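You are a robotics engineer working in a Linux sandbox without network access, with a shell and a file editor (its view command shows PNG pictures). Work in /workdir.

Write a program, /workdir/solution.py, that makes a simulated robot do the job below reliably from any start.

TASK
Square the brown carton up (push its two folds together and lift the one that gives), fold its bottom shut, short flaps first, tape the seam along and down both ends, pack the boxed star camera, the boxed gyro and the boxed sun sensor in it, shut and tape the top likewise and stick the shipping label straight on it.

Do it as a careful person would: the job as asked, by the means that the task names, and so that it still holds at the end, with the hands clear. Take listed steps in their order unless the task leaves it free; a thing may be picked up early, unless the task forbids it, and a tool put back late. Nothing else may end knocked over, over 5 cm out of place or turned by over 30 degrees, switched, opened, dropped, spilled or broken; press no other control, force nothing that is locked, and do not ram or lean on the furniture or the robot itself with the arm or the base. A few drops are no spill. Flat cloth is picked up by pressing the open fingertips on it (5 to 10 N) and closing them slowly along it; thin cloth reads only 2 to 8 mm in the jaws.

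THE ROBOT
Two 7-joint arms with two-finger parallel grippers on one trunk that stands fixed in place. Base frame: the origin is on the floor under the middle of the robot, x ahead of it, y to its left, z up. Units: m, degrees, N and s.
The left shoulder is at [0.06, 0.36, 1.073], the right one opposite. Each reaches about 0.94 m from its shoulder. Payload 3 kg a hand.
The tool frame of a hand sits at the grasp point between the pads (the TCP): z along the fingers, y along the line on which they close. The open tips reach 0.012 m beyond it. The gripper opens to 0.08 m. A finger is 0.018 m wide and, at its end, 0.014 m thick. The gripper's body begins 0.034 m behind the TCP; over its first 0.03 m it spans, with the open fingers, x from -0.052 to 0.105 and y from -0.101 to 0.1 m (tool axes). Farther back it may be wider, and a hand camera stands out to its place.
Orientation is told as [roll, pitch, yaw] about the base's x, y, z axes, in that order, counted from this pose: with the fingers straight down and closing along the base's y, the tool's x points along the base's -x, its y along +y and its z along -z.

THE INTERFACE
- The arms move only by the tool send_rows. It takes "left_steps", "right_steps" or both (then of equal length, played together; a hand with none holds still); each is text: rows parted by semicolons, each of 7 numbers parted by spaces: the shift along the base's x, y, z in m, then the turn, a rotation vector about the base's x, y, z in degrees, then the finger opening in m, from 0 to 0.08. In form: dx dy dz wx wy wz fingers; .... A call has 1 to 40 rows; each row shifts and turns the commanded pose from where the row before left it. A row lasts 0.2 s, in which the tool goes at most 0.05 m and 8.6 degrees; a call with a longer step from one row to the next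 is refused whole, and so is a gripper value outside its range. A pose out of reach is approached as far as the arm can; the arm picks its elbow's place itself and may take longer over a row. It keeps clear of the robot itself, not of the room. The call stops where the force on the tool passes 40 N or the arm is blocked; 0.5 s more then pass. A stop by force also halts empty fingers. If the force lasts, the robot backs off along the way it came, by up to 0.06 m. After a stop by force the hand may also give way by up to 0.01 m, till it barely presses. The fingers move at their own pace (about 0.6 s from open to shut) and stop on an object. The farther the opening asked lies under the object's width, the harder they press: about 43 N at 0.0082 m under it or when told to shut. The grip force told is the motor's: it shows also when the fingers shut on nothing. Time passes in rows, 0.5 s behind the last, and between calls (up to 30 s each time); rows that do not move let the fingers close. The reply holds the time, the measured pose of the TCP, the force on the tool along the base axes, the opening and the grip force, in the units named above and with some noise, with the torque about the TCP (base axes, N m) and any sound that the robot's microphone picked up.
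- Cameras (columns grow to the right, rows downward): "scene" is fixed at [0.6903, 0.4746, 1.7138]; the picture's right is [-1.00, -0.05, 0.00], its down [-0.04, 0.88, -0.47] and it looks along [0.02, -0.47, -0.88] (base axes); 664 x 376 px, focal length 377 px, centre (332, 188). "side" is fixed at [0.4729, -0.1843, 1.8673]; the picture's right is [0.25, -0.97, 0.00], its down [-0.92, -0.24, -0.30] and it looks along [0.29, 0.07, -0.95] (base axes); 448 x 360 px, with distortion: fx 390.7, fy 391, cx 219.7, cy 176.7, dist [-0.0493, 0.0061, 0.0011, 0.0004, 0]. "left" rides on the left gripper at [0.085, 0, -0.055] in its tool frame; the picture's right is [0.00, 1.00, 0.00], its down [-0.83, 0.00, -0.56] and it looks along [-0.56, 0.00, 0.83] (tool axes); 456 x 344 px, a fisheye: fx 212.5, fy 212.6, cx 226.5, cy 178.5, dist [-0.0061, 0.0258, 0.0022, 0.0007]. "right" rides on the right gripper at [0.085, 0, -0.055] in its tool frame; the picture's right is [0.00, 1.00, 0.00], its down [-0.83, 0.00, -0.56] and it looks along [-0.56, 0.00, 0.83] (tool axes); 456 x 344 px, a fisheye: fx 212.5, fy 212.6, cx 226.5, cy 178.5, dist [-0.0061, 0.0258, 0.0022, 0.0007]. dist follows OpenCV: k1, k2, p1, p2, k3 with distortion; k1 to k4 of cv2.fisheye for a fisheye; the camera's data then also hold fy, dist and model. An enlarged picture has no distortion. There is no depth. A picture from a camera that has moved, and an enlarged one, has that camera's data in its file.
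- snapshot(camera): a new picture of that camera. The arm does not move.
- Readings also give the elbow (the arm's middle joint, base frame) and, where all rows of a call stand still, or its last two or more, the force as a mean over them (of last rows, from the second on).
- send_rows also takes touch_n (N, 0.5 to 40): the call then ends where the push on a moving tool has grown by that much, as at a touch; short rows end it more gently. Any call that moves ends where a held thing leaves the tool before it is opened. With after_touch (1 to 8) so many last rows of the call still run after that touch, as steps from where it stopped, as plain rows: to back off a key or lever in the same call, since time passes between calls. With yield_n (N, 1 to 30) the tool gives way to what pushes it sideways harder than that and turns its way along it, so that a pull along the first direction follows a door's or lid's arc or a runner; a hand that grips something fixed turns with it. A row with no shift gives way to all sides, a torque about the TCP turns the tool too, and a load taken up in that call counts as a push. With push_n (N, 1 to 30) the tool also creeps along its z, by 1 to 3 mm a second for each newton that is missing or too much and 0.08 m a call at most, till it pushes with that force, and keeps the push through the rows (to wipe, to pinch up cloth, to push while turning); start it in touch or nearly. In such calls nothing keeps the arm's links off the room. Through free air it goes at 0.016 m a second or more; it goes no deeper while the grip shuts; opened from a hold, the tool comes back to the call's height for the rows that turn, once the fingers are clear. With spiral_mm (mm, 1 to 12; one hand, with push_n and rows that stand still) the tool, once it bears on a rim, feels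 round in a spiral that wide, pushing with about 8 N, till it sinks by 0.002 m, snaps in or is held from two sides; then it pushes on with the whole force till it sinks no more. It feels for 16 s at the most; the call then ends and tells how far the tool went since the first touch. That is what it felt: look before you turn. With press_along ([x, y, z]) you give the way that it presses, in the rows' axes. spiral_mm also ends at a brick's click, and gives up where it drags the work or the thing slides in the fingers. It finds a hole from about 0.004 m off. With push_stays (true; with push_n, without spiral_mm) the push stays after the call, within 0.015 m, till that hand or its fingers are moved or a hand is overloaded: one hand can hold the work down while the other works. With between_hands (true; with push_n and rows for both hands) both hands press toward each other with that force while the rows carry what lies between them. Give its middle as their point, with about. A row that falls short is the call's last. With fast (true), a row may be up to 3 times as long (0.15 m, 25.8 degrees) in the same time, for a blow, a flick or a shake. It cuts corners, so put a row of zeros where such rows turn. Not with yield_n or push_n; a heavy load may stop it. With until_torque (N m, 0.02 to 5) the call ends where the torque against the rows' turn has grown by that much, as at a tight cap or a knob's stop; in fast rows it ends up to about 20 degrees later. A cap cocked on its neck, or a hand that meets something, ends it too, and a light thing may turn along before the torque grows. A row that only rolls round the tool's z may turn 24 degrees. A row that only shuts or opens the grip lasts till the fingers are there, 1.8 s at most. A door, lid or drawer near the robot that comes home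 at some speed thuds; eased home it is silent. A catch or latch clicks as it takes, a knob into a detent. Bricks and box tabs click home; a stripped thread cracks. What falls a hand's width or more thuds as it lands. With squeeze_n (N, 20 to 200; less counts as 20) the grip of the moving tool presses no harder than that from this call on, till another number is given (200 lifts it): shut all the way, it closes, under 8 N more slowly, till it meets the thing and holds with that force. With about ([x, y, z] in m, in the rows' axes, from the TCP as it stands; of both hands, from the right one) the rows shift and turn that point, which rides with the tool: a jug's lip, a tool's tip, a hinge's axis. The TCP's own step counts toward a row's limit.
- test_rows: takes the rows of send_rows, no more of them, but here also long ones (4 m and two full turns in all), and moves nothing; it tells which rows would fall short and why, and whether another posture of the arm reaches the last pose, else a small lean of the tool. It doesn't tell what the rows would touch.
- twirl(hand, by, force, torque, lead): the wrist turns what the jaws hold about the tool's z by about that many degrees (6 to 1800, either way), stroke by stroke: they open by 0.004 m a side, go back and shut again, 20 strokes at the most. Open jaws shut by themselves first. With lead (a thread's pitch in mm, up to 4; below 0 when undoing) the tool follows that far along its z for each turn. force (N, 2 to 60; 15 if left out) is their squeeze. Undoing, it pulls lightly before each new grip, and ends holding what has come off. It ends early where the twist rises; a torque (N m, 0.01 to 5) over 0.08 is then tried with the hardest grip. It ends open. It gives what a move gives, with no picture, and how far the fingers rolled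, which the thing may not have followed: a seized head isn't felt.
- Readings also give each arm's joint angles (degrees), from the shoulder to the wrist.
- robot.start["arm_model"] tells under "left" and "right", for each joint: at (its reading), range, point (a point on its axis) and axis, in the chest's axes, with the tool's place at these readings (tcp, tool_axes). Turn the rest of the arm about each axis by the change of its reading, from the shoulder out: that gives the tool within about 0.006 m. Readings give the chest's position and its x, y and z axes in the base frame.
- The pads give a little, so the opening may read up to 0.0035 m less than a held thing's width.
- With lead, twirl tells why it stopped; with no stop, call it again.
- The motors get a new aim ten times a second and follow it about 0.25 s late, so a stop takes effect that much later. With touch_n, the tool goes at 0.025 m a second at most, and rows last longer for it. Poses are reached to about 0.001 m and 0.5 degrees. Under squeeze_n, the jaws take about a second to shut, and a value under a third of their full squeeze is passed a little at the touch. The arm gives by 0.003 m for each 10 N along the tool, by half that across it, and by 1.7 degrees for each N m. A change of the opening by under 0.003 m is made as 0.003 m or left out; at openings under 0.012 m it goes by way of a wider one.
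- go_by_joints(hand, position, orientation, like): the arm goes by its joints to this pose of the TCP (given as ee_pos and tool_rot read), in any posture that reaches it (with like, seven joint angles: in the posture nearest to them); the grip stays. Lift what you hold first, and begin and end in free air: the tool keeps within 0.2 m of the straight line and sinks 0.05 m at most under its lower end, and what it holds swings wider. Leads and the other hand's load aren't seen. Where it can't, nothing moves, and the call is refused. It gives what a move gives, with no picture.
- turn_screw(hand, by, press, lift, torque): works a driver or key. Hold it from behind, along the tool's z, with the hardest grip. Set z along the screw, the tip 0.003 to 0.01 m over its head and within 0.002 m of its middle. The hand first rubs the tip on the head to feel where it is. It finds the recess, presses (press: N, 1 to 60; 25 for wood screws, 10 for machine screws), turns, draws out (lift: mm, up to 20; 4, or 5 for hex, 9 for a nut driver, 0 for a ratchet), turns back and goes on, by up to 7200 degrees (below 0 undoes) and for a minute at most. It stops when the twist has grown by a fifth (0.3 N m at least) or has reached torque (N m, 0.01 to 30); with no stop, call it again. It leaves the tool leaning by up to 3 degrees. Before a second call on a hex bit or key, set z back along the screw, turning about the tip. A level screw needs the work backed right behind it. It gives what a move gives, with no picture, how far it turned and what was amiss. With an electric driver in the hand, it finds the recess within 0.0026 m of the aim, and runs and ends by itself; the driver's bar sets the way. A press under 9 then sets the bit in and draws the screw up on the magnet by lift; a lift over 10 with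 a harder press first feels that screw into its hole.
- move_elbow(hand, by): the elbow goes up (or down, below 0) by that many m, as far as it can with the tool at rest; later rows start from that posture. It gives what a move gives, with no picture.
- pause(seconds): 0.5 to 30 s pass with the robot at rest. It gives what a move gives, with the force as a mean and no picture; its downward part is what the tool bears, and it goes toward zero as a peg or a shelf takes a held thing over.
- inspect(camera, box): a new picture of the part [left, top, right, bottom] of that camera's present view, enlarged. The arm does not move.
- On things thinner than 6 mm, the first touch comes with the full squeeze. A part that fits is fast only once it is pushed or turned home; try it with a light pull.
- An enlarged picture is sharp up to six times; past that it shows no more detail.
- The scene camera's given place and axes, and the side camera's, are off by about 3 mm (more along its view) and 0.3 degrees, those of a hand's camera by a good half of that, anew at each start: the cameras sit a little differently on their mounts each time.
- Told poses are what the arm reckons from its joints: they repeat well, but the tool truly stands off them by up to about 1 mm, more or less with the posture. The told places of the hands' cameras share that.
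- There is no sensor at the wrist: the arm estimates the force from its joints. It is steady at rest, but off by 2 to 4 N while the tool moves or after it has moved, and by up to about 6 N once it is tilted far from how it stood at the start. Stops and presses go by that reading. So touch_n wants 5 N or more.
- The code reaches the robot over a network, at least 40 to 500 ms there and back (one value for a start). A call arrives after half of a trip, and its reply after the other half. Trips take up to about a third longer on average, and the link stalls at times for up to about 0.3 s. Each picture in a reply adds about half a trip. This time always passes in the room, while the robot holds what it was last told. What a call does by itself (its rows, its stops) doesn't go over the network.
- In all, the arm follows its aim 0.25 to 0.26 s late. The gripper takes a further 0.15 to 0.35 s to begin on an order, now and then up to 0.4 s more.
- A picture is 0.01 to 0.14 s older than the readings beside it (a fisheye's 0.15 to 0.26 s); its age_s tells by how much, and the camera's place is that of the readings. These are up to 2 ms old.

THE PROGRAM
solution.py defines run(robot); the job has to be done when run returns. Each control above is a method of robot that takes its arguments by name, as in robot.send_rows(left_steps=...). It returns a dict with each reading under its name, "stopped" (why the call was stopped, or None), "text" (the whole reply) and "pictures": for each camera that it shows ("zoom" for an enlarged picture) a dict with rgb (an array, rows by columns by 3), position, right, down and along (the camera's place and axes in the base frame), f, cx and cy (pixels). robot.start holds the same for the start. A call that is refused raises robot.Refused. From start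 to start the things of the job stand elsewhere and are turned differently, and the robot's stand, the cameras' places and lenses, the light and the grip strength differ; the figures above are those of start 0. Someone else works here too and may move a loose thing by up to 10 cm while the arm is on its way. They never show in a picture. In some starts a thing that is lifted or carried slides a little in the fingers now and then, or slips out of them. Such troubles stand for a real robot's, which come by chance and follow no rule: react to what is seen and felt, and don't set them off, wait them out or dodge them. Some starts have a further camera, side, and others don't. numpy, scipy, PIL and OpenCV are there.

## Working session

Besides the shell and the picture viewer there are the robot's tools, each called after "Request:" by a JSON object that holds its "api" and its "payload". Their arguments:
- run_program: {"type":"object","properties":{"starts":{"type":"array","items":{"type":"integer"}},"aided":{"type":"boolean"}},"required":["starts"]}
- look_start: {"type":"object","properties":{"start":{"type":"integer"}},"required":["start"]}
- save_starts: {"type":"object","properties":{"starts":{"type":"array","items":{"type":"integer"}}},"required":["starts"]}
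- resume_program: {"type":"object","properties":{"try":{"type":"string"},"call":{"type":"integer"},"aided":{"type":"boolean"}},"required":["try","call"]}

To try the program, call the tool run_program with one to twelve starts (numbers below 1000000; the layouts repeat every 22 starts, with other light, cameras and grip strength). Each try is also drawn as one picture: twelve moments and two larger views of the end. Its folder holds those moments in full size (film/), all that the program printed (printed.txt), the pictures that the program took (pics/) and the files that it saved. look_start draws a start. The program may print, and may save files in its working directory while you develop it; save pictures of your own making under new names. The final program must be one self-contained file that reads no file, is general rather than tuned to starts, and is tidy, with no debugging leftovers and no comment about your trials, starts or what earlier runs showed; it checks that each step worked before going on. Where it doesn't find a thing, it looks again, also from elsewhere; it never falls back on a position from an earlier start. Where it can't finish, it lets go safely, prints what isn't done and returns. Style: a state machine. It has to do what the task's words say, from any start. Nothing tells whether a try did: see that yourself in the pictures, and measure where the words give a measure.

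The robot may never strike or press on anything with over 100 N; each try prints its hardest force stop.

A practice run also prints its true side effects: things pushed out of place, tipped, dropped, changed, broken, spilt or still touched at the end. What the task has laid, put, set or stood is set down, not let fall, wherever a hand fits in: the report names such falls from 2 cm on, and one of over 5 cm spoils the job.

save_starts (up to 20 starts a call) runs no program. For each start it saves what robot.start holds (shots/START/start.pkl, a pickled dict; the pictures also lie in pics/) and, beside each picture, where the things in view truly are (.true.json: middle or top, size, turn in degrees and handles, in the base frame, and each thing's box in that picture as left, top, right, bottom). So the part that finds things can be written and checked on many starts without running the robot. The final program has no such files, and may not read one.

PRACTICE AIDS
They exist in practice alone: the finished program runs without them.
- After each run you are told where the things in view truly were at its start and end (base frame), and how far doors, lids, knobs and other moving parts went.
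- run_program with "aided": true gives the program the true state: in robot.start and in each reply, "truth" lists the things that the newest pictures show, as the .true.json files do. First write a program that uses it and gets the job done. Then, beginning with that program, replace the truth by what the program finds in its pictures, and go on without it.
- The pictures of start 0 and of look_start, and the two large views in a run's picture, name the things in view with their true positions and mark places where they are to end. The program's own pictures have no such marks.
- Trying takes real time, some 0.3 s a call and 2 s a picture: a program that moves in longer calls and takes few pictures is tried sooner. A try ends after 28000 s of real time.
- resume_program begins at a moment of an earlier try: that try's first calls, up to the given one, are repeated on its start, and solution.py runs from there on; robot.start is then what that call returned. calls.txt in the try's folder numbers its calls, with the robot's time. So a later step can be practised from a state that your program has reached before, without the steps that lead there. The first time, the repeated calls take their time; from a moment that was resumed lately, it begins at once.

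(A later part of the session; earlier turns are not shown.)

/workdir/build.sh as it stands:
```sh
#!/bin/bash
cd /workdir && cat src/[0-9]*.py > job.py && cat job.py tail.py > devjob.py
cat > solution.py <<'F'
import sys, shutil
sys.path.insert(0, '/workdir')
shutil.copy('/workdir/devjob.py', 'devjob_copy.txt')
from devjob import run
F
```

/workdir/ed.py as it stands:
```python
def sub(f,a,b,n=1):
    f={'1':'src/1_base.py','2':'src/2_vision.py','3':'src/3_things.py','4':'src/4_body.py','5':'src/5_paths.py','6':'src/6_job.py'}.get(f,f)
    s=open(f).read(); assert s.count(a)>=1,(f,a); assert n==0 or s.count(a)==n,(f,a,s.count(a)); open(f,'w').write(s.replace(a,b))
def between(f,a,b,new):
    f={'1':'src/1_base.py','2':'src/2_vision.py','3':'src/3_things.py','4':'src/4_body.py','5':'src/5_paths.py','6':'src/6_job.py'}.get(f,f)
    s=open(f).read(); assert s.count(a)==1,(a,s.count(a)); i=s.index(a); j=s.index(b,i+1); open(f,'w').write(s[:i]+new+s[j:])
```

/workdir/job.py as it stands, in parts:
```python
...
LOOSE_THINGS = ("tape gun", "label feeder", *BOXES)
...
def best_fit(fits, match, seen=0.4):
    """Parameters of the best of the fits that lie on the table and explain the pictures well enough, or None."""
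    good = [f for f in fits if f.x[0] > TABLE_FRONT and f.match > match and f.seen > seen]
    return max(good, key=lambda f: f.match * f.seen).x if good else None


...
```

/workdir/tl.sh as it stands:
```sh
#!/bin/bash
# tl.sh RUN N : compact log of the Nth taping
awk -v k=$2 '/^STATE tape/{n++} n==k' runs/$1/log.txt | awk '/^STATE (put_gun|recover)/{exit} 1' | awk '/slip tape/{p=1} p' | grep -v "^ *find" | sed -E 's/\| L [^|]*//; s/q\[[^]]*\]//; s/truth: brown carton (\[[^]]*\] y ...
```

```bash
cd /workdir && cat tail.py && sed -n 1,278p src/3_things.py
```

```text
# ================================================================ development tail (not in the final program)
import sys, os, pickle, time, traceback
np.set_printoptions(precision=4, suppress=True, linewidth=220, legacy='1.25')
exec(open('/workdir/cfg.py').read())
SHOW = []
class Tap:
    def __init__(s, robot): s._r = robot; s.start = robot.start; s.Refused = robot.Refused; s.n = 0; s.t = robot.start.get('t', 0); s.truth = {}; s.note(robot.start)
    def note(s, r):
        if r.get('truth'): s.truth = {t['name']: t for t in r['truth']}
    def __getattr__(s, name):
        fn = getattr(s._r, name)
        def call(**k):
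            fr = sys._getframe(1)
            while fr.f_back and not isinstance(fr.f_locals.get('self'), Job): fr = fr.f_back
            try: r = fn(**k)
            except Exception as e:
                print(f'  REFUSED {name}: {str(e)[:300]}'); raise
            s.n += 1; s.t = r.get('t', s.t); s.note(r)
            line = f'  [{s.n} {s.t:.0f}s] {fr.f_code.co_name}:{fr.f_lineno} {name[:4]}'
            if 'left_ee_pos' in r:
                for h in HANDS:
                    if h + '_steps' in k or k.get('hand') == h:
                        line += f" | {h[0].upper()} {np.array(r[h+'_ee_pos'])} F{np.round(r[h+'_force']).astype(int)} g{r[h+'_grip_width']} q{np.round(r[h+'_joint angles']).astype(int)}"
                ex = [l for l in r['text'].split('\n') if l and not l.startswith(('t:', 'left_', 'right_', 'chest', 'left joints allow', 'right joints allow', 'stops so far'))]
                if ex: line += '\n      TEXT ' + ' / '.join(ex)[:400]
                if any(w in fr.f_code.co_name for w in WATCH): line += '\n      ' + s.brief()
                if fr.f_code.co_name == 'tape' and 'top' in fr.f_locals:
                    P = Pose(vec(*r['right_ee_pos']), Rotation.from_euler('xyz', r['right_tool_rot'], degrees=True).as_matrix() @ FINGERS_DOWN, 0)
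                    line += ' roller ' + str(((P.p + P.R @ GUN_ROLLER - fr.f_locals['top']) @ fr.f_locals['M']).round(4))
            else: line += ' ' + str(k.get('camera'))
            print(' '.join(line.split(' ')).replace('   ', ' ').replace('  ', ' '), flush=True)
            return r
        return call
    def brief(s, keys=None):
        out = []
        for n, t in s.truth.items():
            if keys and not any(k in n for k in keys): continue
            if 'now' in t:
                if 'back wall' in n or 'right wall' in n: continue
                w = n.split()[2:]; out.append(f"{w[0][0]}{w[1][0]}={t['now']}" if n.startswith('brown') else f"{n}={t['now']}")
            elif keys or n == 'brown carton' or any(k in n for k in SHOW): out.append(f"{n.replace('boxed ', '')} {t.get('centre', t.get('top'))} y{t.get('yaw')} t{t.get('tilt')}")
        return 'truth: ' + ' '.join(out)
_find, _fit = find, fit
def fit(*a, **k):
    f = _fit(*a, **k); FITS.append(f); return f
FITS = []
def find(name, *a, **k):
    del FITS[:]; x = _find(name, *a, **k)
    key = {'tape gun': ('gun',), 'label feeder': ('label',), 'leaflet': ('leaflet',)}.get(name, (name,) if name in BOXES else ('brown',))
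    print(f'    find {name}: {x} fits', [(round(f.match, 2), round(f.seen, 2)) + (() if x is not None else (f.x.round(3).tolist(),)) for f in FITS], TAP.brief(key)); return x
_ff = find_fallen
def find_fallen(name, *a, **k):
    del FITS[:]; x = _ff(name, *a, **k)
    best = sorted(FITS, key=lambda f: -f.match * f.seen)[:4]
    print(f'    find_fallen {name}: {x} fits', [(round(f.match, 2), round(f.seen, 2), f.x.round(3).tolist()) for f in best], TAP.brief(('gun',) if 'gun' in name else (name,))); return x
_slip = Job.gun_slip
def slip(self):
    x = None
    try: x = _slip(self)
    finally: print('    slip', self.grasp.name, x, TAP.brief((self.grasp.name,)))
    return x
Job.gun_slip = slip
_ls = Job.label_slip
def label_slip(self):
    del FITS[:]; x = _ls(self); print('    slip label', x, FITS, TAP.brief(('shipping',))); return x
Job.label_slip = label_slip
_shares = taped_shares
def taped_shares(*a):
    s = _shares(*a); print('    shares', np.round(s, 2)); return s
def run(robot):
    global TAP
    so = sys.stdout; sys.stdout = open('log.txt', 'w'); w0 = time.time(); summary = []
    try:
        TAP = Tap(robot)
        if 'arm_model' not in robot.start or robot.start.get('t', 0) > 1:
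            n, job = min((pickle.load(open('/workdir/runs/' + r, 'rb')) for r in RESUME), key=lambda nj: abs(nj[1].body.readings['t'] - robot.start['t'])); job.body.robot = TAP; TAP.n = n
            for k, v in Job(type('R', (), {'start': pickle.load(open('/workdir/shots/0/start.pkl', 'rb'))})).__dict__.items(): job.__dict__.setdefault(k, v)
        else: job = Job(TAP)
        while job.state != 'done':
            job.body.robot = None; pickle.dump((TAP.n, job), open(f'state_{TAP.n}.pkl', 'wb')); job.body.robot = TAP
            state = job.state; print(f'STATE {state} call {TAP.n} t={TAP.t:.0f} wall={time.time()-w0:.0f}', flush=True)
            SHOW[:] = ['shipping'] if 'label' in state else job.to_do[:1] if state == 'pack' else ['gyro'] if 'gyro' in state else []
            if hook(job): break
            job.step()
        if job.form == 'labelled': print('LABEL', job.carton, TAP.brief(('shipping', 'inside')))
        so.write(f'last state {state} t={TAP.t:.0f}\n')
    except Exception:
        traceback.print_exc(file=sys.stdout); so.write(traceback.format_exc()[-500:])
    finally:
        sys.stdout.close(); sys.stdout = so
        so.write(''.join(l for l in open('log.txt') if not l.startswith((' ', 'STATE', 'Trace')))[:500])


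# ---------------------------------------------------------------- the things on the table

Box = namedtuple("Box", "colour size")
BOXES = {"gyro": Box("blue", vec(0.075, 0.052, 0.04)), "sun sensor": Box("yellow", vec(0.07, 0.045, 0.032)),
         "star camera": Box("green", vec(0.095, 0.052, 0.042))}
HALF_LENGTH, HALF_WIDTH, CARD, FLAP = 0.11, 0.075, 0.0035, 0.075
HALF_TUBE = 0.1265
RIM = {"bottom": TABLE + 0.1735, "top": TABLE + 0.0995}
FEEDER_TOP, LABEL_HEIGHT = TABLE + 0.075, RIM["top"] + 0.006
LABEL_THIRD, LABEL_HALF_WIDTH = 0.038, 0.038
GUN_HUB = vec(0.036, 0.0085, 0)
FLAT, ON_SIDE, ON_END = range(3)
UPSIDE_DOWN, ON_ROLL, ON_ROLLER = range(1, 4)
GUN_STANCES = [(np.eye(3), 0.028), (rot_x(180), 0.028), (rot_x(-90) @ rot_z(-20.9), 0.049), (rot_x(90) @ rot_z(6.4), 0.045)]
LOOSE_THINGS = ("tape gun", "label feeder", *BOXES)
CIRCLE = np.array([vec(cos(a), sin(a), 0) for a in range(0, 360, 15)])


def placed(x, height=TABLE):
    """Origin and axes of a thing whose parameters begin with x, y and turn."""
    return vec(x[0], x[1], height), rot_z(x[2])


def box_size(name, x):
    """Length, width and height of the box as it lies. x: middle, turn, stance, and the height that it stands at."""
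    return BOXES[name].size[[[0, 1, 2], [0, 2, 1], [1, 2, 0]][int(x[3])]]


def box_blocks(name, x):
    size = box_size(name, x)
    return [block(*placed(x, x[4]), size * (-0.5, -0.5, 0), size * (0.5, 0.5, 1))]


def box_shape(name, x):
    return [(BOXES[name].colour, corners(box_blocks(name, x)[0]))]


def gun_frame(x):
    """Origin and axes of the gun, which has its nose toward x and its side plate at z = 0. x: middle, turn, stance."""
    stance, height = GUN_STANCES[int(x[3])]
    middle, M = placed(x, TABLE + height)
    return middle - M @ stance @ UP * 0.028, M @ stance


def gun_blocks(x):
    return [block(*gun_frame(x), *span) for span in (
        ((-0.153, -0.028, 0.013), (-0.026, -0.006, 0.045)), ((-0.002, -0.046, 0), (0.074, 0.063, 0.056)),
        ((-0.018, -0.03, 0), (0.09, 0.047, 0.056)), ((-0.04, -0.063, 0), (0.154, -0.005, 0.056)))]


def gun_blade(x):
    return [block(*gun_frame(x), (0.11, -0.063, 0), (0.154, -0.025, 0.056))]


def prism(frame, outline, *heights):
    return frame[0] + np.vstack([outline + UP * z for z in heights]) @ frame[1].T


def gun_shape(x):
    frame = gun_frame(x)
    return [("red", corners(gun_blocks(x)[0])), (None, prism(frame, GUN_HUB + CIRCLE * 0.054, 0.005, 0.053)),
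            ("red", prism(frame, GUN_HUB + CIRCLE * 0.037, 0.056))]


def fallen_gun_shape(x):
    frame, (handle, (_, roll), hub) = gun_frame(x), gun_shape(x)
    plate = np.array([(-0.038, 0.026, 0), (0.065, 0.024, 0), (0.148, -0.048, 0), (0.14, -0.054, 0), (-0.038, -0.028, 0)])
    tape = np.array([(0.083, 0.035, 0), (0.131, -0.055, 0)])
    return Solid([handle, hub, ("card", roll), ("red", prism(frame, GUN_HUB + CIRCLE * 0.037, 0.004)),
                  (None, prism(frame, plate, -0.002)), ("card", prism(frame, tape, 0.005, 0.053)),
                  ("card", prism(frame, vec(0.141, -0.049, 0) + CIRCLE[::3] * 0.012, 0.005, 0.053))])


def label_corners(origin, M):
    """The flat label, with its barcode end toward -x of these axes."""
    half = vec(1.5 * LABEL_THIRD, LABEL_HALF_WIDTH, 0)
    return corners(block(origin, M, -half, half))


def feeder_blocks(x):
    return [block(*placed(x), (-0.03, -0.06, 0), (0.085, 0.06, 0.074)),
            block(*placed(x), (-0.057, -0.038, 0.07), (0, 0.038, 0.075))]


def feeder_shape(x):
    label = placed(x, FEEDER_TOP)
    return [("dark", corners(feeder_blocks(x)[0])), (None, label_corners(*label)),
            ("red", corners(block(*label, (-0.0115, -0.0335, 0), (0.0045, 0.0335, 0))))]


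def leaflet_plane(x):
    origin, M = placed(x, TABLE + 0.133)
    return origin, M @ rot_y(36)


def leaflet_blocks(x):
    return [block(*leaflet_plane(x), (-0.005, -0.21, -0.165), (0.01, 0.21, 0.165))]


def leaflet_shape(x):
    return [("card", corners(block(*leaflet_plane(x), (0, low, -0.148), (0, high, -0.078))))
            for low, high in ((0.06, 0.145), (-0.153, -0.052))]


def tube_ring(x):
    """The four folds of the carton lying on a long wall (middle x[:2]), opened from flat by the angle x[3]."""
    origin, M = placed(x)
    half = M[:, 1] * (HALF_LENGTH + CARD * sin(x[3]))
    rise = 2 * HALF_WIDTH * (UP * sin(x[3]) - M[:, 1] * cos(x[3])) + UP * 2 * CARD
    return np.array([origin - half, origin + half, origin + half + rise, origin - half + rise])


def tube_shape(x):
    ring, along = tube_ring(x), rot_z(x[2])[:, 0] * HALF_TUBE
    return [("card", np.vstack([ring[[i - 1, i]] + along, ring[[i - 1, i]] - along])) for i in range(4)]


def tube_blocks(x):
    origin, M = placed(x)
    ring = (tube_ring(x) - origin) @ M
    return [block(origin, M, ring.min(0) - (HALF_TUBE, 0, 0), ring.max(0) + (HALF_TUBE, 0, 0))]


def on_end_blocks(x):
    """The carton standing on a short wall (walls' middle x[:2]), its open end toward -x of its axes."""
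    return [block(*placed(x), (-HALF_TUBE, -HALF_WIDTH - CARD, 0), (0.058, HALF_WIDTH + CARD, 2 * (HALF_LENGTH + CARD)))]


def on_end_shape(x):
    return [("card", corners(on_end_blocks(x)[0]))]


def standing_shape(end, x):
    """The carton with this end up. x: middle, turn, shear, and how far the short and the long flaps lean in.

    The seam runs along y of its axes; of each pair of flaps, the one on the positive side comes first.
    """
    rim, M = placed(x, RIM[end])
    seam, across = M[:, 1], rot_z(x[2] + x[3])[:, 0]
    ring = np.array([i * (HALF_LENGTH + CARD) * seam + j * (HALF_WIDTH + CARD) * across for i in (-1, 1) for j in (-1, 1)])
    parts = [np.vstack([ring + rim + UP * CARD, ring + placed(x)[0]])]
    for lean, side in zip(x[4:6], (1, -1)):
        edge = rim + side * (HALF_LENGTH + CARD / 2) * seam + np.outer((-1, 1), across * HALF_WIDTH)
        parts.append(np.vstack([edge, edge + FLAP * (UP * cos(lean) - side * seam * sin(lean))]))
    for lean, side in zip(x[6:8], (1, -1)):
        edge = rim + UP * CARD + side * (HALF_WIDTH + CARD / 2) * across + np.outer((-1, 1), seam * HALF_LENGTH)
        parts.append(np.vstack([edge, edge + FLAP * (UP * cos(lean) - side * M[:, 0] * sin(lean))]))
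    return [("card", points) for points in parts]


def standing_blocks(end, x):
    origin, M = placed(x)
    parts = [(points - origin) @ M for _, points in standing_shape(end, x)]
    return [block(origin, M, points.min(0), points.max(0)) for points in parts]


def label_on(x):
    """Where the label lies on the shut carton. Its place and turn on the top follow the carton's own parameters."""
    middle, M = placed(x)
    return vec(*(middle + M[:, :2] @ x[8:10])[:2], x[2] - 90 + x[10])


def labelled_shape(x):
    return standing_shape("top", x) + [("paper", label_corners(*placed(label_on(x), LABEL_HEIGHT)))]


Model = namedtuple("Model", "shape blocks steps stiffness", defaults=[1])
MODELS = {"tape gun": Model(gun_shape, gun_blocks, (0.01, 0.01, 6, 0)),
          "label feeder": Model(feeder_shape, feeder_blocks, (0.008, 0.008, 8)),
          "leaflet": Model(leaflet_shape, leaflet_blocks, (0.01, 0.02, 5)),
          **{name: Model(partial(box_shape, name), partial(box_blocks, name), (0.01, 0.01, 15, 0, 0)) for name in BOXES},
          "flat": Model(tube_shape, tube_blocks, (0.015, 0.015, 6, 0)),
          "lying": Model(tube_shape, tube_blocks, (0.01, 0.01, 4, 8)),
          "on end": Model(on_end_shape, on_end_blocks, (0.01, 0.01, 4)),
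          **{end: Model(partial(standing_shape, end), partial(standing_blocks, end), (0.008, 0.008, 4, 2, 12, 12, 12, 12),
                        vec(1, 1, 1, 1, 35, 35, 35, 35)) for end in RIM},
          "labelled": Model(labelled_shape, partial(standing_blocks, "top"), (0.008, 0.008, 4, 2, 0, 0, 0, 0, 0.01, 0.01, 6))}


def spots_in(pictures, hidden, colour, height, *areas):
    return distinct([spot for p in pictures for spot in p.spots(colour, height, *areas, hidden=hidden)[:3]])


def first_guesses(name, pictures, hidden):
    """For each place where the thing's colour shows, some parameters to start a fit from."""
    spots = partial(spots_in, pictures, hidden)
    if name in BOXES:
        colour, size = BOXES[name]
        return [[(*spot, turn, FLAT, TABLE) for turn in (0, 45, 90, 135)] for spot in spots(colour, size[2] * 0.8, 6e-4)]
    if name == "tape gun":
        return [[(*(spot - rot_z(turn)[:2] @ GUN_HUB), turn, FLAT) for turn in range(-180, 180, 30)]
                for spot in spots("red", 0.05, 2.5e-3)]
    if name == "label feeder":
        return [[(*spot, turn) for turn in range(-180, 180, 45)] for spot in spots("red", FEEDER_TOP - TABLE, 3e-4, 2e-3)]
    if name == "leaflet":
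        return [[(*(spot + (0.067, side)), 0)] for spot in spots("card", 0.04, 2e-3, 0.012) for side in (0.1, -0.1)]
    return [[(*(spot + 0.075 * rot_z(turn)[:2, 1]), turn, 2) for turn in (0, -30, 30)] for spot in spots("card", 0.01, 0.03)]


def find(name, pictures, hidden=(), decoys=(), near=None):
    """Parameters of the thing, or of the carton in this form, from a fit near a place or anywhere; None if unseen."""
    groups = first_guesses(name, pictures, hidden) if near is None else [near]
    shape, _, steps, stiffness = MODELS[name]
    fits = [fit(pictures, shape, guesses, steps, hidden, decoys, stiffness) for guesses in groups]
    if name == "leaflet":
        return best_fit([f for f in fits if f.x[0] > 0.9 and abs(f.x[2]) < 40], 0.5, 0.2)
    return best_fit(fits, 0.7 if name in LOOSE_THINGS else 0.85 if name == "labelled" else 0.9)


def find_fallen(name, pictures, hidden, decoys, near=None):
    """Parameters of a box or of the gun, whichever way up it lies, near a place or anywhere; None if unseen."""
    if name in BOXES:
        shape, groups = MODELS[name].shape, [[(*guess[:3], stance, TABLE) for guess in group]
                                             for group in first_guesses(name, pictures, hidden) for stance in range(3)]
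    else:
        rolls = spots_in(pictures, [*hidden, *decoys], "card", 0.05, 1e-3, 0.03)
        reds = spots_in(pictures, hidden, "red", 0.03, 3e-4)
        turns = [(roll, heading(roll - red)) for roll in rolls for red in reds if 0.05 < np.linalg.norm(roll - red) < 0.25]
        shape, groups = fallen_gun_shape, [[(*(roll - rot_z(turn)[:2, 0] * 0.05), turn + change, stance) for change in (-25, 0, 25)]
                                           for roll, turn in turns[:6] for stance in range(4)]
    groups = [guesses for guesses in groups if near is None or np.linalg.norm(guesses[0][:2] - near[:2]) < 0.15]
    return best_fit([fit(pictures, shape, guesses, MODELS[name].steps, hidden, decoys) for guesses in groups], 0.55, 0.3)


def lies_at(name, x, picture):
    """Whether the picture from the hand that grips a thing shows it in this place."""
    if name in BOXES:
        seen = fit([picture], MODELS[name].shape, [x], MODELS[name].steps)
        return seen.match > 0.7 and np.linalg.norm(seen.x[:2] - x[:2]) < 0.012
    origin, M = placed(x)
    handle, beyond_it = picture.sample(picture.maps["red"], origin + np.array(
        [[M @ (along, across, 0.045) for across in np.linspace(-0.022, -0.012, 9)] for along in (-0.055, 0)])).mean(1)
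    return handle > 0.5 > beyond_it


def distinct(spots, apart=0.04):
    kept = []
    for spot in spots:
        if all(np.linalg.norm(spot - other) > apart for other in kept):
            kept.append(spot)
    return kept


def best_fit(fits, match, seen=0.4):
    """Parameters of the best of the fits that lie on the table and explain the pictures well enough, or None."""
    good = [f for f in fits if f.x[0] > TABLE_FRONT and f.match > match and f.seen > seen]
    return max(good, key=lambda f: f.match * f.seen).x if good else None


def table_reach(picture, side, hidden):
    """How far the table reaches to this side: up to the first long, straight step into the dark."""
    grid = table_grid(0.54, 0.86, 0.36, 0.84, 0.004) * (1, side, 1)
    shade = np.log(picture.sample(picture.rgb, grid).sum(2) + 10)
    shade = np.ma.masked_where(hits(picture.eye, grid, picture.hidden + hidden), shade)
    steps = shade[4:] - shade[:-4]
    edge = (np.ma.median(steps, axis=1).filled(0) < -0.18) & (steps.count(axis=1) > 12)
    return abs(grid[2 + np.argmax(edge), 0, 1])


def taped_shares(pictures, top, M):
    """How much of the far end, the seam and the near end looks warmer than the card beside it, as tape does."""
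    across, seam = M[:, 0], M[:, 1]
    ends = [(top + seam * side * (HALF_LENGTH + CARD) - np.outer(np.linspace(0.01, 0.04, 12), UP), seam * side)
            for side in (-1, 1)]
    shares = []
    for line, normal in (ends[0], (top + np.outer(np.linspace(-0.1, 0.1, 40), seam), UP), ends[1]):
        taped = np.zeros(len(line), bool)
        facing = [unit(p.eye - line[0]) @ normal for p in pictures]
        for p, how_much in zip(pictures, facing):
            if how_much > 0.7 * max(facing):
                beside, one_half, other_half = (p.sample(p.maps["warmth"], line + across * offsets[:, None, None]).mean(0)
                                                for offsets in (np.r_[-0.056:-0.04:0.003, 0.041:0.057:0.003],
                                                                np.r_[-0.012:0:0.002], np.r_[0.002:0.014:0.002]))
                taped |= np.minimum(one_half, other_half) > beside + 0.03
        shares.append(taped.mean())
    return shares
```

```bash
cd /workdir && cat src/4_body.py && ls runs | tail -30
```

```text
# ---------------------------------------------------------------- moving

FULL_SQUEEZE = 200


class Knock(Trouble):
    """An arm has run into something, which is not to be repeated often."""


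def trouble_from(stop):
    return Knock(stop) if "limit" in stop or "blocked" in stop else Trouble(stop)


def solo(hand, *poses):
    return [{hand: pose} for pose in poses]


def both_shifted(step, up=0.0, outward=0.0):
    return {hand: shifted(pose, UP * up + LEFT * SIDE[hand] * outward) for hand, pose in step.items()}


class Body:
    """The robot. A step of a move gives a pose for one hand or for both."""

    ROW_TIME = 0.2
    SAFE_HEIGHT = 1.07

    def __init__(self, robot):
        self.robot, self.readings = robot, dict(robot.start)
        self.arms = {hand: Arm(robot.start, hand) for hand in HANDS}
        self.aim = {hand: gripping(self.pose(hand), OPEN) for hand in HANDS}
        self.load = {hand: np.empty((0, 3)) for hand in HANDS}
        self.white, self.heard, self.squeeze = {}, "", FULL_SQUEEZE

    def pose(self, hand):
        turn = Rotation.from_euler("xyz", self.readings[hand + "_tool_rot"], degrees=True).as_matrix()
        return Pose(vec(*self.readings[hand + "_ee_pos"]), turn @ FINGERS_DOWN, self.readings[hand + "_grip_width"])

    def joints(self, hand):
        return vec(*self.readings[hand + "_joint angles"])

    def force(self, hand):
        return vec(*self.readings[hand + "_force"])

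    def blocks(self, hand):
        return hand_blocks(self.pose(hand)) + self.arms[hand].link_blocks(self.joints(hand))

    def wait(self, seconds):
        self.readings.update(self.robot.pause(seconds=seconds))

    def look(self, *hands):
        return [self.picture(hand, self.robot.snapshot(camera=hand)["pictures"][hand]) for hand in hands]

    def picture(self, hand, data):
        picture = Picture(data, hand_blocks(self.pose(hand), camera=False) + self.blocks(OTHER[hand]),
                          self.white.get(hand))
        self.white[hand] = picture.white
        return picture

    def move(self, steps, speed=0.24, spin=42, dwell=0, touch=None, squeeze=FULL_SQUEEZE):
        """Go straight from step to step. With touch, tell whether a push of that many newtons ended the move."""
        paths = {hand: [self.aim[hand]] for hand in HANDS if any(hand in step for step in steps)}
        for step in steps:
            ends = {hand: step.get(hand, path[-1]) for hand, path in paths.items()}
            n = max(strides(paths[h][-1], ends[h], speed * self.ROW_TIME, spin * self.ROW_TIME) for h in paths)
            for hand, path in paths.items():
                path += divided(path[-1], ends[hand], n)
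        for path in paths.values():
            path += path[-1:] * dwell
        for first in range(0, len(path) - 1, 40):
            if self.send({hand: path[first:first + 41] for hand, path in paths.items()}, touch, squeeze):
                return True
        return False

    def persist(self, steps, **how):
        """A move that must not be left half way: after one knock, it goes on slowly from where the hands are."""
        try:
            self.move(steps, **how)
        except Knock:
            distances = [sum(np.linalg.norm(pose.p - self.aim[hand].p) for hand, pose in step.items()) for step in steps]
            self.move(steps[np.argmin(distances):], speed=0.03)

    def holds(self, hand):
        return len(self.load[hand]) > 0

    def send(self, paths, touch, squeeze):
        def row(hand, a, b):
            return " ".join(f"{v:.5f}" for v in (*(b.p - a.p), *rot_vector(b.R @ a.R.T), 0 if self.holds(hand) else b.grip))

        rows = {hand + "_steps": "; ".join(map(partial(row, hand), path, path[1:])) for hand, path in paths.items()}
        limits = {"touch_n": touch, "squeeze_n": squeeze if squeeze != self.squeeze else None}
        reply = self.robot.send_rows(**rows, **{name: limit for name, limit in limits.items() if limit})
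        self.squeeze = squeeze
        self.readings.update(reply)
        self.heard = " ".join(line for line in reply["text"].splitlines() if line.startswith("heard"))
        self.aim.update({hand: path[-1] for hand, path in paths.items()})
        short = any(np.linalg.norm(self.pose(hand).p - self.aim[hand].p) > 0.025 for hand in paths)
        if not reply["stopped"] and not short:
            return False
        self.aim = {hand: gripping(self.pose(hand), self.aim[hand].grip) for hand in HANDS}
        if touch and "as much as was asked" in (reply["stopped"] or ""):
            return True
        raise trouble_from(reply["stopped"] or "a pose is out of reach")

    def set_grip(self, hand, grip):
        self.move(solo(hand, gripping(self.aim[hand], grip)), dwell=3)

    def let_go(self, hand, opening):
        self.load[hand] = np.empty((0, 3))
        self.set_grip(hand, opening)

    def back_off(self):
        """Free the hands from whatever they touch and raise them. A hand that holds something goes straight up."""
        for hand in HANDS:
            if not self.holds(hand):
                self.set_grip(hand, min(self.pose(hand).grip + 0.015, OPEN))
        self.move([{hand: shifted(aim, UP * 0.025 - aim.R[:, 2] * (0 if self.holds(hand) else 0.02))
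                    for hand, aim in self.aim.items()}], speed=0.05)
        self.move([{hand: self.arms[hand].lifted(aim, self.SAFE_HEIGHT) for hand, aim in self.aim.items()}], speed=0.12)

    def go_by_joints(self, hand, pose, like, splits=3):
        """Go to the pose in a posture like this one; in two legs where the tool would dip or the robot finds no way."""
        arm = self.arms[hand]
        postures = np.linspace(self.joints(hand), like, 13)
        heights = [arm.forward(q)[0][2] for q in postures]
        level = min(heights[0], heights[-1])
        if splits < 2 or min(heights) > level - 0.03:
            try:
                return self.swing_to(hand, pose, like)
            except self.robot.Refused:
                if not splits:
                    raise
        self.go_by_joints(hand, arm.lifted(Pose(*arm.forward(postures[6])[:2], 0), level), postures[6], splits - 1)
        self.go_by_joints(hand, pose, like, splits - 1)

    def swing_to(self, hand, pose, like):
        angles = Rotation.from_matrix(pose.R @ FINGERS_DOWN).as_euler("xyz", degrees=True)
        reply = self.robot.go_by_joints(hand=hand, position=pose.p.tolist(), orientation=angles.tolist(),
                                        like=[float(a) for a in like])
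        self.readings.update(reply)
        arrived = not reply["stopped"] and strides(self.pose(hand), pose, 0.004, 2) == 1
        self.aim[hand] = gripping(pose if arrived else self.pose(hand), self.aim[hand].grip)
        if reply["stopped"]:
            raise trouble_from(reply["stopped"])

    def swept(self, hand, poses):
        return np.vstack([hand_points(poses)] + [pose.p + self.load[hand] @ pose.R.T for pose in poses])

    def route(self, hand, goal, obstacles):
        """Three poses that lead to the goal, as low as is clear of the obstacles."""
        start, arm = self.aim[hand], self.arms[hand]
        needed = min(0.03, clearance(self.swept(hand, [start, goal]), obstacles)) - 0.004
        for height in (0, 0.92, 0.97, 1.02, 1.07, 1.12):
            route = [arm.lifted(start, height), arm.lifted(goal, height), goal]
            if clearance(self.swept(hand, densely([start, *route])), obstacles) >= needed:
                break
        return route

    def low_route(self, hand, goal, obstacles):
        """Poses that carry a thing to the goal, no higher over the table and the obstacles than it has to be."""
        start, arm = self.aim[hand], self.arms[hand]
        way, overreach = densely([start, goal], 0.035, 12), max(map(arm.overreach, (start, goal)))

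        def over(pose, up):
            return arm.drawn_in(shifted(pose, UP * up), overreach)

        def is_clear(pose):
            points = self.swept(hand, [pose])
            return points[:, 2].min() > TABLE + 0.035 and clearance(points, obstacles) > 0.025

        ups = [next((up for up in np.arange(0, 0.3, 0.012) if is_clear(over(pose, up))), 0.3) for pose in way]
        return [over(pose, max(up - 0.03 * max(abs(i - j) - 1, 0) for j, up in enumerate(ups)))
                for i, pose in enumerate(way)] + [goal]

    def travel(self, goals, obstacles, like=None):
        """Bring the hands to their goals through free air, by the joints where rows would end in a poor posture."""
        routes = {}
        for hand, goal in goals.items():
            arm, plan = self.arms[hand], self.low_route if self.holds(hand) else self.route
            route = plan(hand, goal, obstacles)
            best = arm.posture(goal) if like is None else arm.inverse(goal, like, ease=0)
            if best is None:
                raise Trouble("a pose is out of reach")
            reached = arm.follow(self.joints(hand), route)
            if reached is None or like is not None or arm.strain(reached) > arm.strain(best) + 2:
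                self.change_posture(hand, goal, best)
                route = plan(hand, goal, obstacles)
            routes[hand] = route
        self.move([{hand: pose for hand, pose in zip(routes, poses) if pose} for poses in itertools.zip_longest(*routes.values())])
        self.aim.update({hand: gripping(self.pose(hand), goal.grip) for hand, goal in goals.items()})

    def change_posture(self, hand, goal, posture):
        """High above the table, go by the joints to a pose from which rows lead to the goal in this posture."""
        def ways_aloft(pose, q):
            for outward in (0.25, 0.1, -1):
                x, y, z = pose.p
                aloft = Pose(vec(min(x, 0.72), SIDE[hand] * max(SIDE[hand] * y, outward), max(z, self.SAFE_HEIGHT)), *pose[1:])
                way = [arm.lifted(pose, 0.95), arm.drawn_in(aloft)]
                reached = arm.follow(q, way)
                if reached is not None:
                    return way, reached
            return [arm.lifted(pose, 1.0)], q

        arm = self.arms[hand]
        self.move(solo(hand, *ways_aloft(self.aim[hand], self.joints(hand))[0]))
        way, like = ways_aloft(goal, posture)
        self.go_by_joints(hand, way[-1], like)

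    def keep_posture(self, hand, like=None):
        """Where the arm has drifted from its best posture, or from the one asked for, bring it back in place."""
        arm, pose, q = self.arms[hand], self.aim[hand], self.joints(hand)
        best = arm.posture(pose) if like is None else arm.inverse(pose, like, ease=0)
        if best is not None and (arm.strain(q) > arm.strain(best) + 1.5 if like is None else np.abs(q - best).max() > 20):
            self.go_by_joints(hand, pose, best)
054_start21
054_start5
054_start6
054_start7
054_start8
054_start9
055_start8
056_start1
056_start10
056_start12
056_start13
056_start17
056_start21
056_start4
056_start6
057_start17
058_start6
059_start17
060_start6
061_start6
062_start1
062_start15
062_start16
062_start17
062_start18
062_start28
062_start7
062_start9
063_start17
064_start17
```

```bash
cd /workdir && python3 - <<'E'
from ed import *
sub('3','''    return best_fit(fits, 0.7 if name in LOOSE_THINGS else 0.85 if name == "labelled" else 0.9)''','''    if name == "flat" and near is not None:
        return best_fit(fits, 0.9, 0.3)
    return best_fit(fits, 0.7 if name in LOOSE_THINGS else 0.85 if name == "labelled" else 0.9)''')
E
cat > cfg.py <<'E'
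RESUME=['056_start17/state_82.pkl','056_start4/state_253.pkl']
WATCH=('square_up','tip_over','fold_','spread','drag','tape','label','pack','push_gyro','set_down','take','_gun','tumble','draw')
def hook(job): return job.state in ('tip_over','take_label') or job.visits[('tape',job.form,len(job.to_do))]>=2 and job.state=='tape'
E
./build.sh
```

```text
(no output)
```

Request:
{"api": "resume_program", "payload": {"try": "056_start17", "call": 82, "aided": true}}

```text
start 17: the program ran to its end; ended at 278 s after 53 calls; force stops 0; side effects: none; picture: runs/065_start17/film.png
truly, at the start (base frame, m): brown carton middle [0.688, -0.114, 0.742], turned -107.0 degrees; boxed star camera middle [0.639, -0.566, 0.761], turned 137.0 degrees; brown carton inside top [0.645, -0.1, 0.818], turned -107.0 degrees; boxed gyro middle [0.923, -0.138, 0.76], turned 120.0 degrees; boxed sun sensor middle [0.75, 0.145, 0.756], turned -110.0 degrees; shipping label middle [0.907, 0.2, 0.815], turned -102.0 degrees; brown carton back bottom flap middle [0.559, -0.231, 0.751], turned to 0.0 degrees (shut 90.0, open 0.0); brown carton right bottom flap middle [0.552, -0.265, 0.744], turned to -0.0 degrees (shut 90.0, open 0.0); brown carton left bottom flap middle [0.617, -0.055, 0.748], turned to 0.0 degrees (shut 90.0, open 0.0); brown carton front bottom flap middle [0.603, -0.087, 0.742], turned to 0.0 degrees (shut 90.0, open 0.0); brown carton right wall middle [0.633, -0.291, 0.744], turned to 2.0 degrees (shut 90.0, open 0.0); brown carton back wall middle [0.643, -0.257, 0.751], turned to 178.0 degrees (shut 90.0, open 0.0); brown carton left wall middle [0.698, -0.08, 0.748], turned to 2.0 degrees (shut 90.0, open 0.0); brown carton left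 top flap middle [0.779, -0.105, 0.748], turned to 0.0 degrees (shut 90.0, open 0.0); brown carton back top flap middle [0.728, -0.283, 0.751], turned to 0.0 degrees (shut 90.0, open 0.0); brown carton front top flap middle [0.773, -0.14, 0.742], turned to 0.0 degrees (shut 90.0, open 0.0)
truly, at the end (base frame, m): brown carton middle [0.621, -0.093, 0.866], turned -21.0 degrees; boxed star camera middle [0.639, -0.566, 0.761], turned 137.0 degrees; brown carton inside top [0.648, -0.022, 0.911], turned -21.0 degrees; boxed gyro middle [0.58, -0.45, 0.76], turned 45.0 degrees; boxed sun sensor middle [0.741, 0.356, 0.756], turned -90.0 degrees; shipping label middle [0.907, 0.2, 0.815], turned -102.0 degrees; brown carton right bottom flap middle [0.72, -0.047, 0.912], turned to 92.4 degrees (shut 90.0, open 0.0); brown carton right wall middle [0.756, -0.062, 0.866], turned to 87.4 degrees (shut 90.0, open 0.0); brown carton front bottom flap middle [0.634, -0.058, 0.917], turned to 90.3 degrees (shut 90.0, open 0.0); brown carton left bottom flap middle [0.581, 0.002, 0.913], turned to 90.9 degrees (shut 90.0, open 0.0); brown carton back bottom flap middle [0.668, 0.012, 0.917], turned to 90.4 degrees (shut 90.0, open 0.0); brown carton left wall middle [0.546, 0.017, 0.866], turned to 87.4 degrees (shut 90.0, open 0.0); brown carton right top flap middle [0.755, -0.062, 0.782], turned to -0.0 degrees (shut 90.0, open 0.0); brown carton back wall middle [0.681, 0.048, 0.866], turned to 92.6 degrees (shut 90.0, open 0.0); brown carton front top flap middle [0.621, -0.093, 0.778], turned to 0.9 degrees (shut 90.0, open 0.0); brown carton left top flap middle [0.546, 0.017, 0.782], turned to 0.0 degrees (shut 90.0, open 0.0)
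truly, parts that move: brown carton back bottom flap turns from 90 (shut) to 0 (open) degrees: 0 at the start, 0 to 90.4 on the way, 90.4 at the end; brown carton right bottom flap turns from 90 (shut) to 0 (open) degrees: -0 at the start, -0 to 92.5 on the way, 92.4 at the end; brown carton left bottom flap turns from 90 (shut) to 0 (open) degrees: 0 at the start, 0 to 91 on the way, 90.9 at the end; brown carton front bottom flap turns from 90 (shut) to 0 (open) degrees: 0 at the start, 0 to 90.3 on the way, 90.3 at the end; brown carton right wall turns from 90 (shut) to 0 (open) degrees: 2 at the start, 2 to 87.4 on the way, 87.4 at the end; brown carton back wall turns from 90 (shut) to 0 (open) degrees: 178 at the start, 92.6 to 178 on the way, 92.6 at the end; brown carton left wall turns from 90 (shut) to 0 (open) degrees: 2 at the start, 2 to 87.4 on the way, 87.4 at the end; brown carton left top flap turns from 90 (shut) to 0 (open) degrees: 0 at the start, 0 to 0 on the way, 0 at the end
last state tip_over t=278
```

Request:
{"api": "resume_program", "payload": {"try": "056_start4", "call": 253, "aided": true}}

```text
start 4: the program ran to its end; ended at 679 s after 47 calls; force stops 0; side effects: none; picture: runs/066_start4/film.png
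truly, at the start (base frame, m): brown carton middle [0.689, 0.081, 0.742], turned -82.0 degrees; boxed star camera middle [0.615, -0.478, 0.761], turned 3.0 degrees; brown carton inside top [0.645, 0.075, 0.818], turned -82.0 degrees; boxed gyro middle [0.706, 0.288, 0.76], turned 153.0 degrees; boxed sun sensor middle [0.817, 0.308, 0.756], turned -20.0 degrees; shipping label middle [0.689, 0.419, 0.815], turned -85.0 degrees; brown carton back bottom flap middle [0.623, -0.08, 0.751], turned to 0.0 degrees (shut 90.0, open 0.0); brown carton back wall middle [0.711, -0.067, 0.751], turned to 178.0 degrees (shut 90.0, open 0.0); red tape gun middle [0.71, -0.309, 0.769], turned 8.0 degrees; brown carton front bottom flap middle [0.601, 0.068, 0.742], turned to 0.0 degrees (shut 90.0, open 0.0); brown carton back top flap middle [0.799, -0.054, 0.751], turned to 0.0 degrees (shut 90.0, open 0.0); brown carton left bottom flap middle [0.6, 0.103, 0.748], turned to 0.0 degrees (shut 90.0, open 0.0); brown carton left wall middle [0.684, 0.116, 0.748], turned to 2.0 degrees (shut 90.0, open 0.0); label feeder middle [0.715, 0.422, 0.777], turned -85.0 degrees; brown carton front top flap middle [0.777, 0.094, 0.742], turned to 0.0 degrees (shut 90.0, open 0.0); brown carton left top flap middle [0.768, 0.128, 0.748], turned to 0.0 degrees (shut 90.0, open 0.0)
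truly, at the end (base frame, m): brown carton middle [0.629, -0.103, 0.792], turned 161.0 degrees; boxed star camera middle [0.656, -0.009, 0.804], turned 72.0 degrees; brown carton inside top [0.654, -0.031, 0.748], turned 161.0 degrees; boxed gyro middle [0.663, 0.006, 0.763], turned -109.0 degrees; boxed sun sensor middle [0.638, -0.058, 0.761], turned 161.0 degrees; shipping label middle [0.689, 0.419, 0.815], turned -85.0 degrees; brown carton left top flap middle [0.72, -0.055, 0.838], turned to 92.3 degrees (shut 90.0, open 0.0); brown carton front top flap middle [0.641, -0.067, 0.843], turned to 90.3 degrees (shut 90.0, open 0.0); brown carton left wall middle [0.756, -0.066, 0.792], turned to 87.4 degrees (shut 90.0, open 0.0); brown carton right top flap middle [0.581, -0.004, 0.838], turned to 91.6 degrees (shut 90.0, open 0.0); red tape gun middle [0.711, -0.308, 0.769], turned 8.0 degrees; brown carton right wall middle [0.545, 0.007, 0.792], turned to 87.4 degrees (shut 90.0, open 0.0); brown carton back top flap middle [0.66, 0.008, 0.843], turned to 90.3 degrees (shut 90.0, open 0.0); brown carton left bottom flap middle [0.72, -0.055, 0.745], turned to 89.7 degrees (shut 90.0, open 0.0); brown carton front bottom flap middle [0.641, -0.067, 0.742], turned to 90.0 degrees (shut 90.0, open 0.0); brown carton back wall middle [0.673, 0.044, 0.792], turned to 92.6 degrees (shut 90.0, open 0.0)
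truly, parts that move: brown carton back bottom flap turns from 90 (shut) to 0 (open) degrees: 0 at the start, 0 to 90.4 on the way, 90 at the end; brown carton back wall turns from 90 (shut) to 0 (open) degrees: 178 at the start, 46 to 178 on the way, 92.6 at the end; brown carton front bottom flap turns from 90 (shut) to 0 (open) degrees: 0 at the start, 0 to 90.3 on the way, 90 at the end; brown carton back top flap turns from 90 (shut) to 0 (open) degrees: 0 at the start, -63.7 to 90.4 on the way, 90.3 at the end; brown carton left bottom flap turns from 90 (shut) to 0 (open) degrees: 0 at the start, 0 to 152.4 on the way, 89.7 at the end; brown carton left wall turns from 90 (shut) to 0 (open) degrees: 2 at the start, 2 to 134 on the way, 87.4 at the end; brown carton front top flap turns from 90 (shut) to 0 (open) degrees: 0 at the start, -62.6 to 90.4 on the way, 90.3 at the end; brown carton left top flap turns from 90 (shut) to 0 (open) degrees: 0 at the start, 0 to 157.5 on the way, 92.3 at the end
last state take_label t=678
```

```bash
cd /workdir && ./tl.sh 065_start17 1 | cut -c1-200 | head -40; grep shares runs/065_start17/log.txt runs/066_start4/log.txt; ./tl.sh 066_start4 1 | cut -c1-200 | head -30
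```

```text
 slip tape gun [0. 0. 0.] truth: red tape gun [0.804, -0.254, 1.04] y156.0 t91 
97 F[-1 -2 -6] g0.0221 c [0.615, -0.093, 0.866] y-22.0 r [ 0.0009 -0.1358 -0.0499] 
98 F[ 3 -2 -5] g0.0221 c [0.615, -0.092, 0.866] y-22.0 r [ 0.0001 -0.1219 -0.0511] 
99 F[ 3 -1 -5] g0.0224 rip c [0.615, -0.092, 0.866] y-22.0 r [ 0.0005 -0.1176 -0.0506] 
100 F[ 2 -1 -6] g0.0228 c [0.615, -0.092, 0.866] y-22.0 r [ 0.0001 -0.1157 -0.0346] 
101 F[ 3 0 -6] g0.0224 rip c [0.615, -0.092, 0.866] y-22.0 r [ 0.0001 -0.1176 -0.034 ] 
102 F[ 2 -1 -7] g0.0228 c [0.614, -0.092, 0.866] y-22.0 r [ 0.0003 -0.1163 -0.0175] 
103 F[ 3 -1 -7] g0.0224 rip c [0.615, -0.092, 0.866] y-22.0 r [ 0.001 -0.1175 -0.0169] 
104 F[-1 0 -6] g0.0221 c [0.615, -0.092, 0.866] y-22.0 r [ 0.0004 -0.1172 0.0147] 
105 F[1 1 6] g0.0224 rip c [0.615, -0.092, 0.866] y-22.0 r [ 0.0008 -0.0974 0.0084] 
106 F[ 0 -1 4] g0.0228 rip, rip c [0.615, -0.092, 0.866] y-22.0 r [0.0012 0.0038 0.0078] 
107 tape:1857 send c [0.615, -0.092, 0.866] y-22.0 r [0.0013 0.0039 0.0077] 
108 F[-1 -1 4] g0.0228 c [0.615, -0.092, 0.866] y-22.0 r [0.0014 0.0038 0.0076] 
109 F[0 0 0] g0.0224 rip, rip, rip c [0.615, -0.093, 0.866] y-22.0 r [0.0004 0.1051 0.0018] 
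110 F[ 0 1 -5] g0.0221 c [0.615, -0.093, 0.866] y-22.0 r [-0.0004 0.135 -0.014 ] 
111 F[ 1 1 -6] g0.0221 rip / c [0.618, -0.093, 0.867] y-21.0 r [ 0.0004 0.1254 -0.0148] 
112 F[-6 3 -5] g0.0221 c [0.621, -0.094, 0.866] y-21.0 r [-0.0001 0.1202 -0.0145] 
113 F[-4 2 -5] g0.0221 rip c [0.621, -0.094, 0.866] y-21.0 r [-0.0003 0.1201 -0.0549] 
114 F[-1 0 -8] g0.0231 c [0.622, -0.094, 0.866] y-20.0 r [-0.0004 0.1185 -0.0538] 
115 F[-2 -1 -7] g0.0231 c [0.622, -0.094, 0.866] y-21.0 r [-0.0008 0.1214 -0.0544] 
116 F[-1 0 -6] g0.0231 c [0.622, -0.093, 0.866] y-21.0 r [ 0.0004 0.1224 -0.0548] 
117 F[-3 1 -2] g0.0231 c [0.622, -0.093, 0.866] y-21.0 r [-0.0002 0.1231 -0.0547] 
118 F[-8 2 1] g0.0231 c [0.622, -0.093, 0.866] y-21.0 r [ 0.0006 0.1271 -0.0535] 
119 F[-1 0 -6] g0.0231 c [0.622, -0.094, 0.866] y-21.0 r [-0.0002 0.1592 -0.0479] 
120 F[-2 1 -6] g0.0231 snap c [0.621, -0.093, 0.866] y-21.0 r [-0.1702 0.0389 -0.0297] 

runs/065_start17/log.txt:    shares [1. 1. 1.]
runs/066_start4/log.txt:    shares [1. 1. 1.]
 slip tape gun [0. 0. 0.] truth: red tape gun [0.808, -0.257, 0.965] y160.0 t90 
268 F[-3 -1 -6] g0.022 c [0.625, -0.102, 0.792] y160.0 r [ 0.0004 -0.1352 -0.0497] 
269 F[ 2 -2 -5] g0.022 rip c [0.624, -0.102, 0.792] y160.0 r [-0.0017 -0.1236 -0.0504] 
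270 F[ 2 -1 -5] g0.022 rip c [0.624, -0.102, 0.792] y160.0 r [-0.0026 -0.1226 -0.034 ] 
271 F[ 3 -1 -5] g0.022 rip c [0.624, -0.102, 0.792] y160.0 r [-0.0026 -0.1226 -0.0163] 
272 F[-3 -1 -5] g0.022 c [0.624, -0.102, 0.792] y160.0 r [-0.0012 -0.1162 0.0158] 
273 F[-2 -2 3] g0.022 rip c [0.624, -0.102, 0.792] y160.0 r [-0.0005 -0.0971 0.008 ] 
274 F[-3 -1 5] g0.022 rip, rip c [0.624, -0.102, 0.792] y160.0 r [0.0006 0.0025 0.0074] 
275 tape:1857 send c [0.624, -0.102, 0.792] y160.0 r [0.0004 0.004 0.0077] 
276 F[-2 0 4] g0.022 c [0.624, -0.102, 0.792] y160.0 r [0.0005 0.0037 0.0076] 
277 F[-2 0 3] g0.022 rip, rip, rip c [0.624, -0.102, 0.792] y160.0 r [-0.0015 0.1033 0.0058] 
278 F[-3 1 -2] g0.022 c [0.624, -0.102, 0.792] y160.0 r [-0.0013 0.1352 -0.0135] 
279 F[-4 0 -3] g0.022 rip / c [0.625, -0.102, 0.792] y160.0 r [-0.0009 0.1257 -0.0136] 
280 F[-12 2 -4] g0.022 c [0.627, -0.103, 0.792] y161.0 r [-0.0006 0.123 -0.0151] 
281 F[-12 4 -2] g0.022 rip, snap, rip c [0.627, -0.103, 0.792] y161.0 r [ 0.0006 0.1227 -0.0559] 
282 F[-3 0 -5] g0.0224 rip c [0.629, -0.103, 0.792] y161.0 r [-0.0007 0.1194 -0.0543] 
283 F[-5 1 -4] g0.022 snap c [0.629, -0.103, 0.792] y161.0 r [-0.0007 0.1246 -0.0547] 
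284 F[-3 -1 -4] g0.022 c [0.629, -0.103, 0.792] y161.0 r [-0.0001 0.1599 -0.0479] 
285 F[-3 1 -4] g0.022 c [0.629, -0.103, 0.792] y161.0 r [-0.1707 0.0398 -0.0296] 
```

```bash
cd /workdir && cat t66.py | head -30; python3 t66.py 065_start17:0 066_start4:0 && echo ok
```

```text
from t64 import *
ims=[]
for run,i in [a.split(':') for a in sys.argv[1:]]:
    calls,form,x,l=checks(run)[int(i)]
    top,M=placed(x,RIM[form]+SHUT); row=[]
    for c,side in ((calls[-1],-1),(calls[-2],1)):
        p=pic(run,c); at=top+M[:,1]*side*0.1135-UP*0.035
        ax=axes_from(unit(at-p.eye),-UP); ax=np.column_stack([np.cross(ax[:,1],ax[:,2]),ax[:,1],ax[:,2]]); 
        z=ax[:,2]; r=unit(np.cross(z,UP)); d=np.cross(z,r)
        u,v=np.meshgrid(np.linspace(-0.075,0.075,300),np.linspace(-0.065,0.065,260))
        im=p.sample(p.rgb,at+u[...,None]*r+v[...,None]*d); im=(255*(im/np.percentile(im,75)*0.45).clip(0,1)**0.8).astype(np.uint8)
        row.append(im.copy())
    im=np.hstack(row); cv2.putText(im,run+':'+i+' '+form,(2,12),0,0.45,(255,255,0)); ims.append(im)
if len(ims)%2: ims.append(ims[0]*0)
Image.fromarray(np.vstack([np.hstack(ims[i:i+2]) for i in range(0,len(ims),2)])).save('v/a.png')
ok
```

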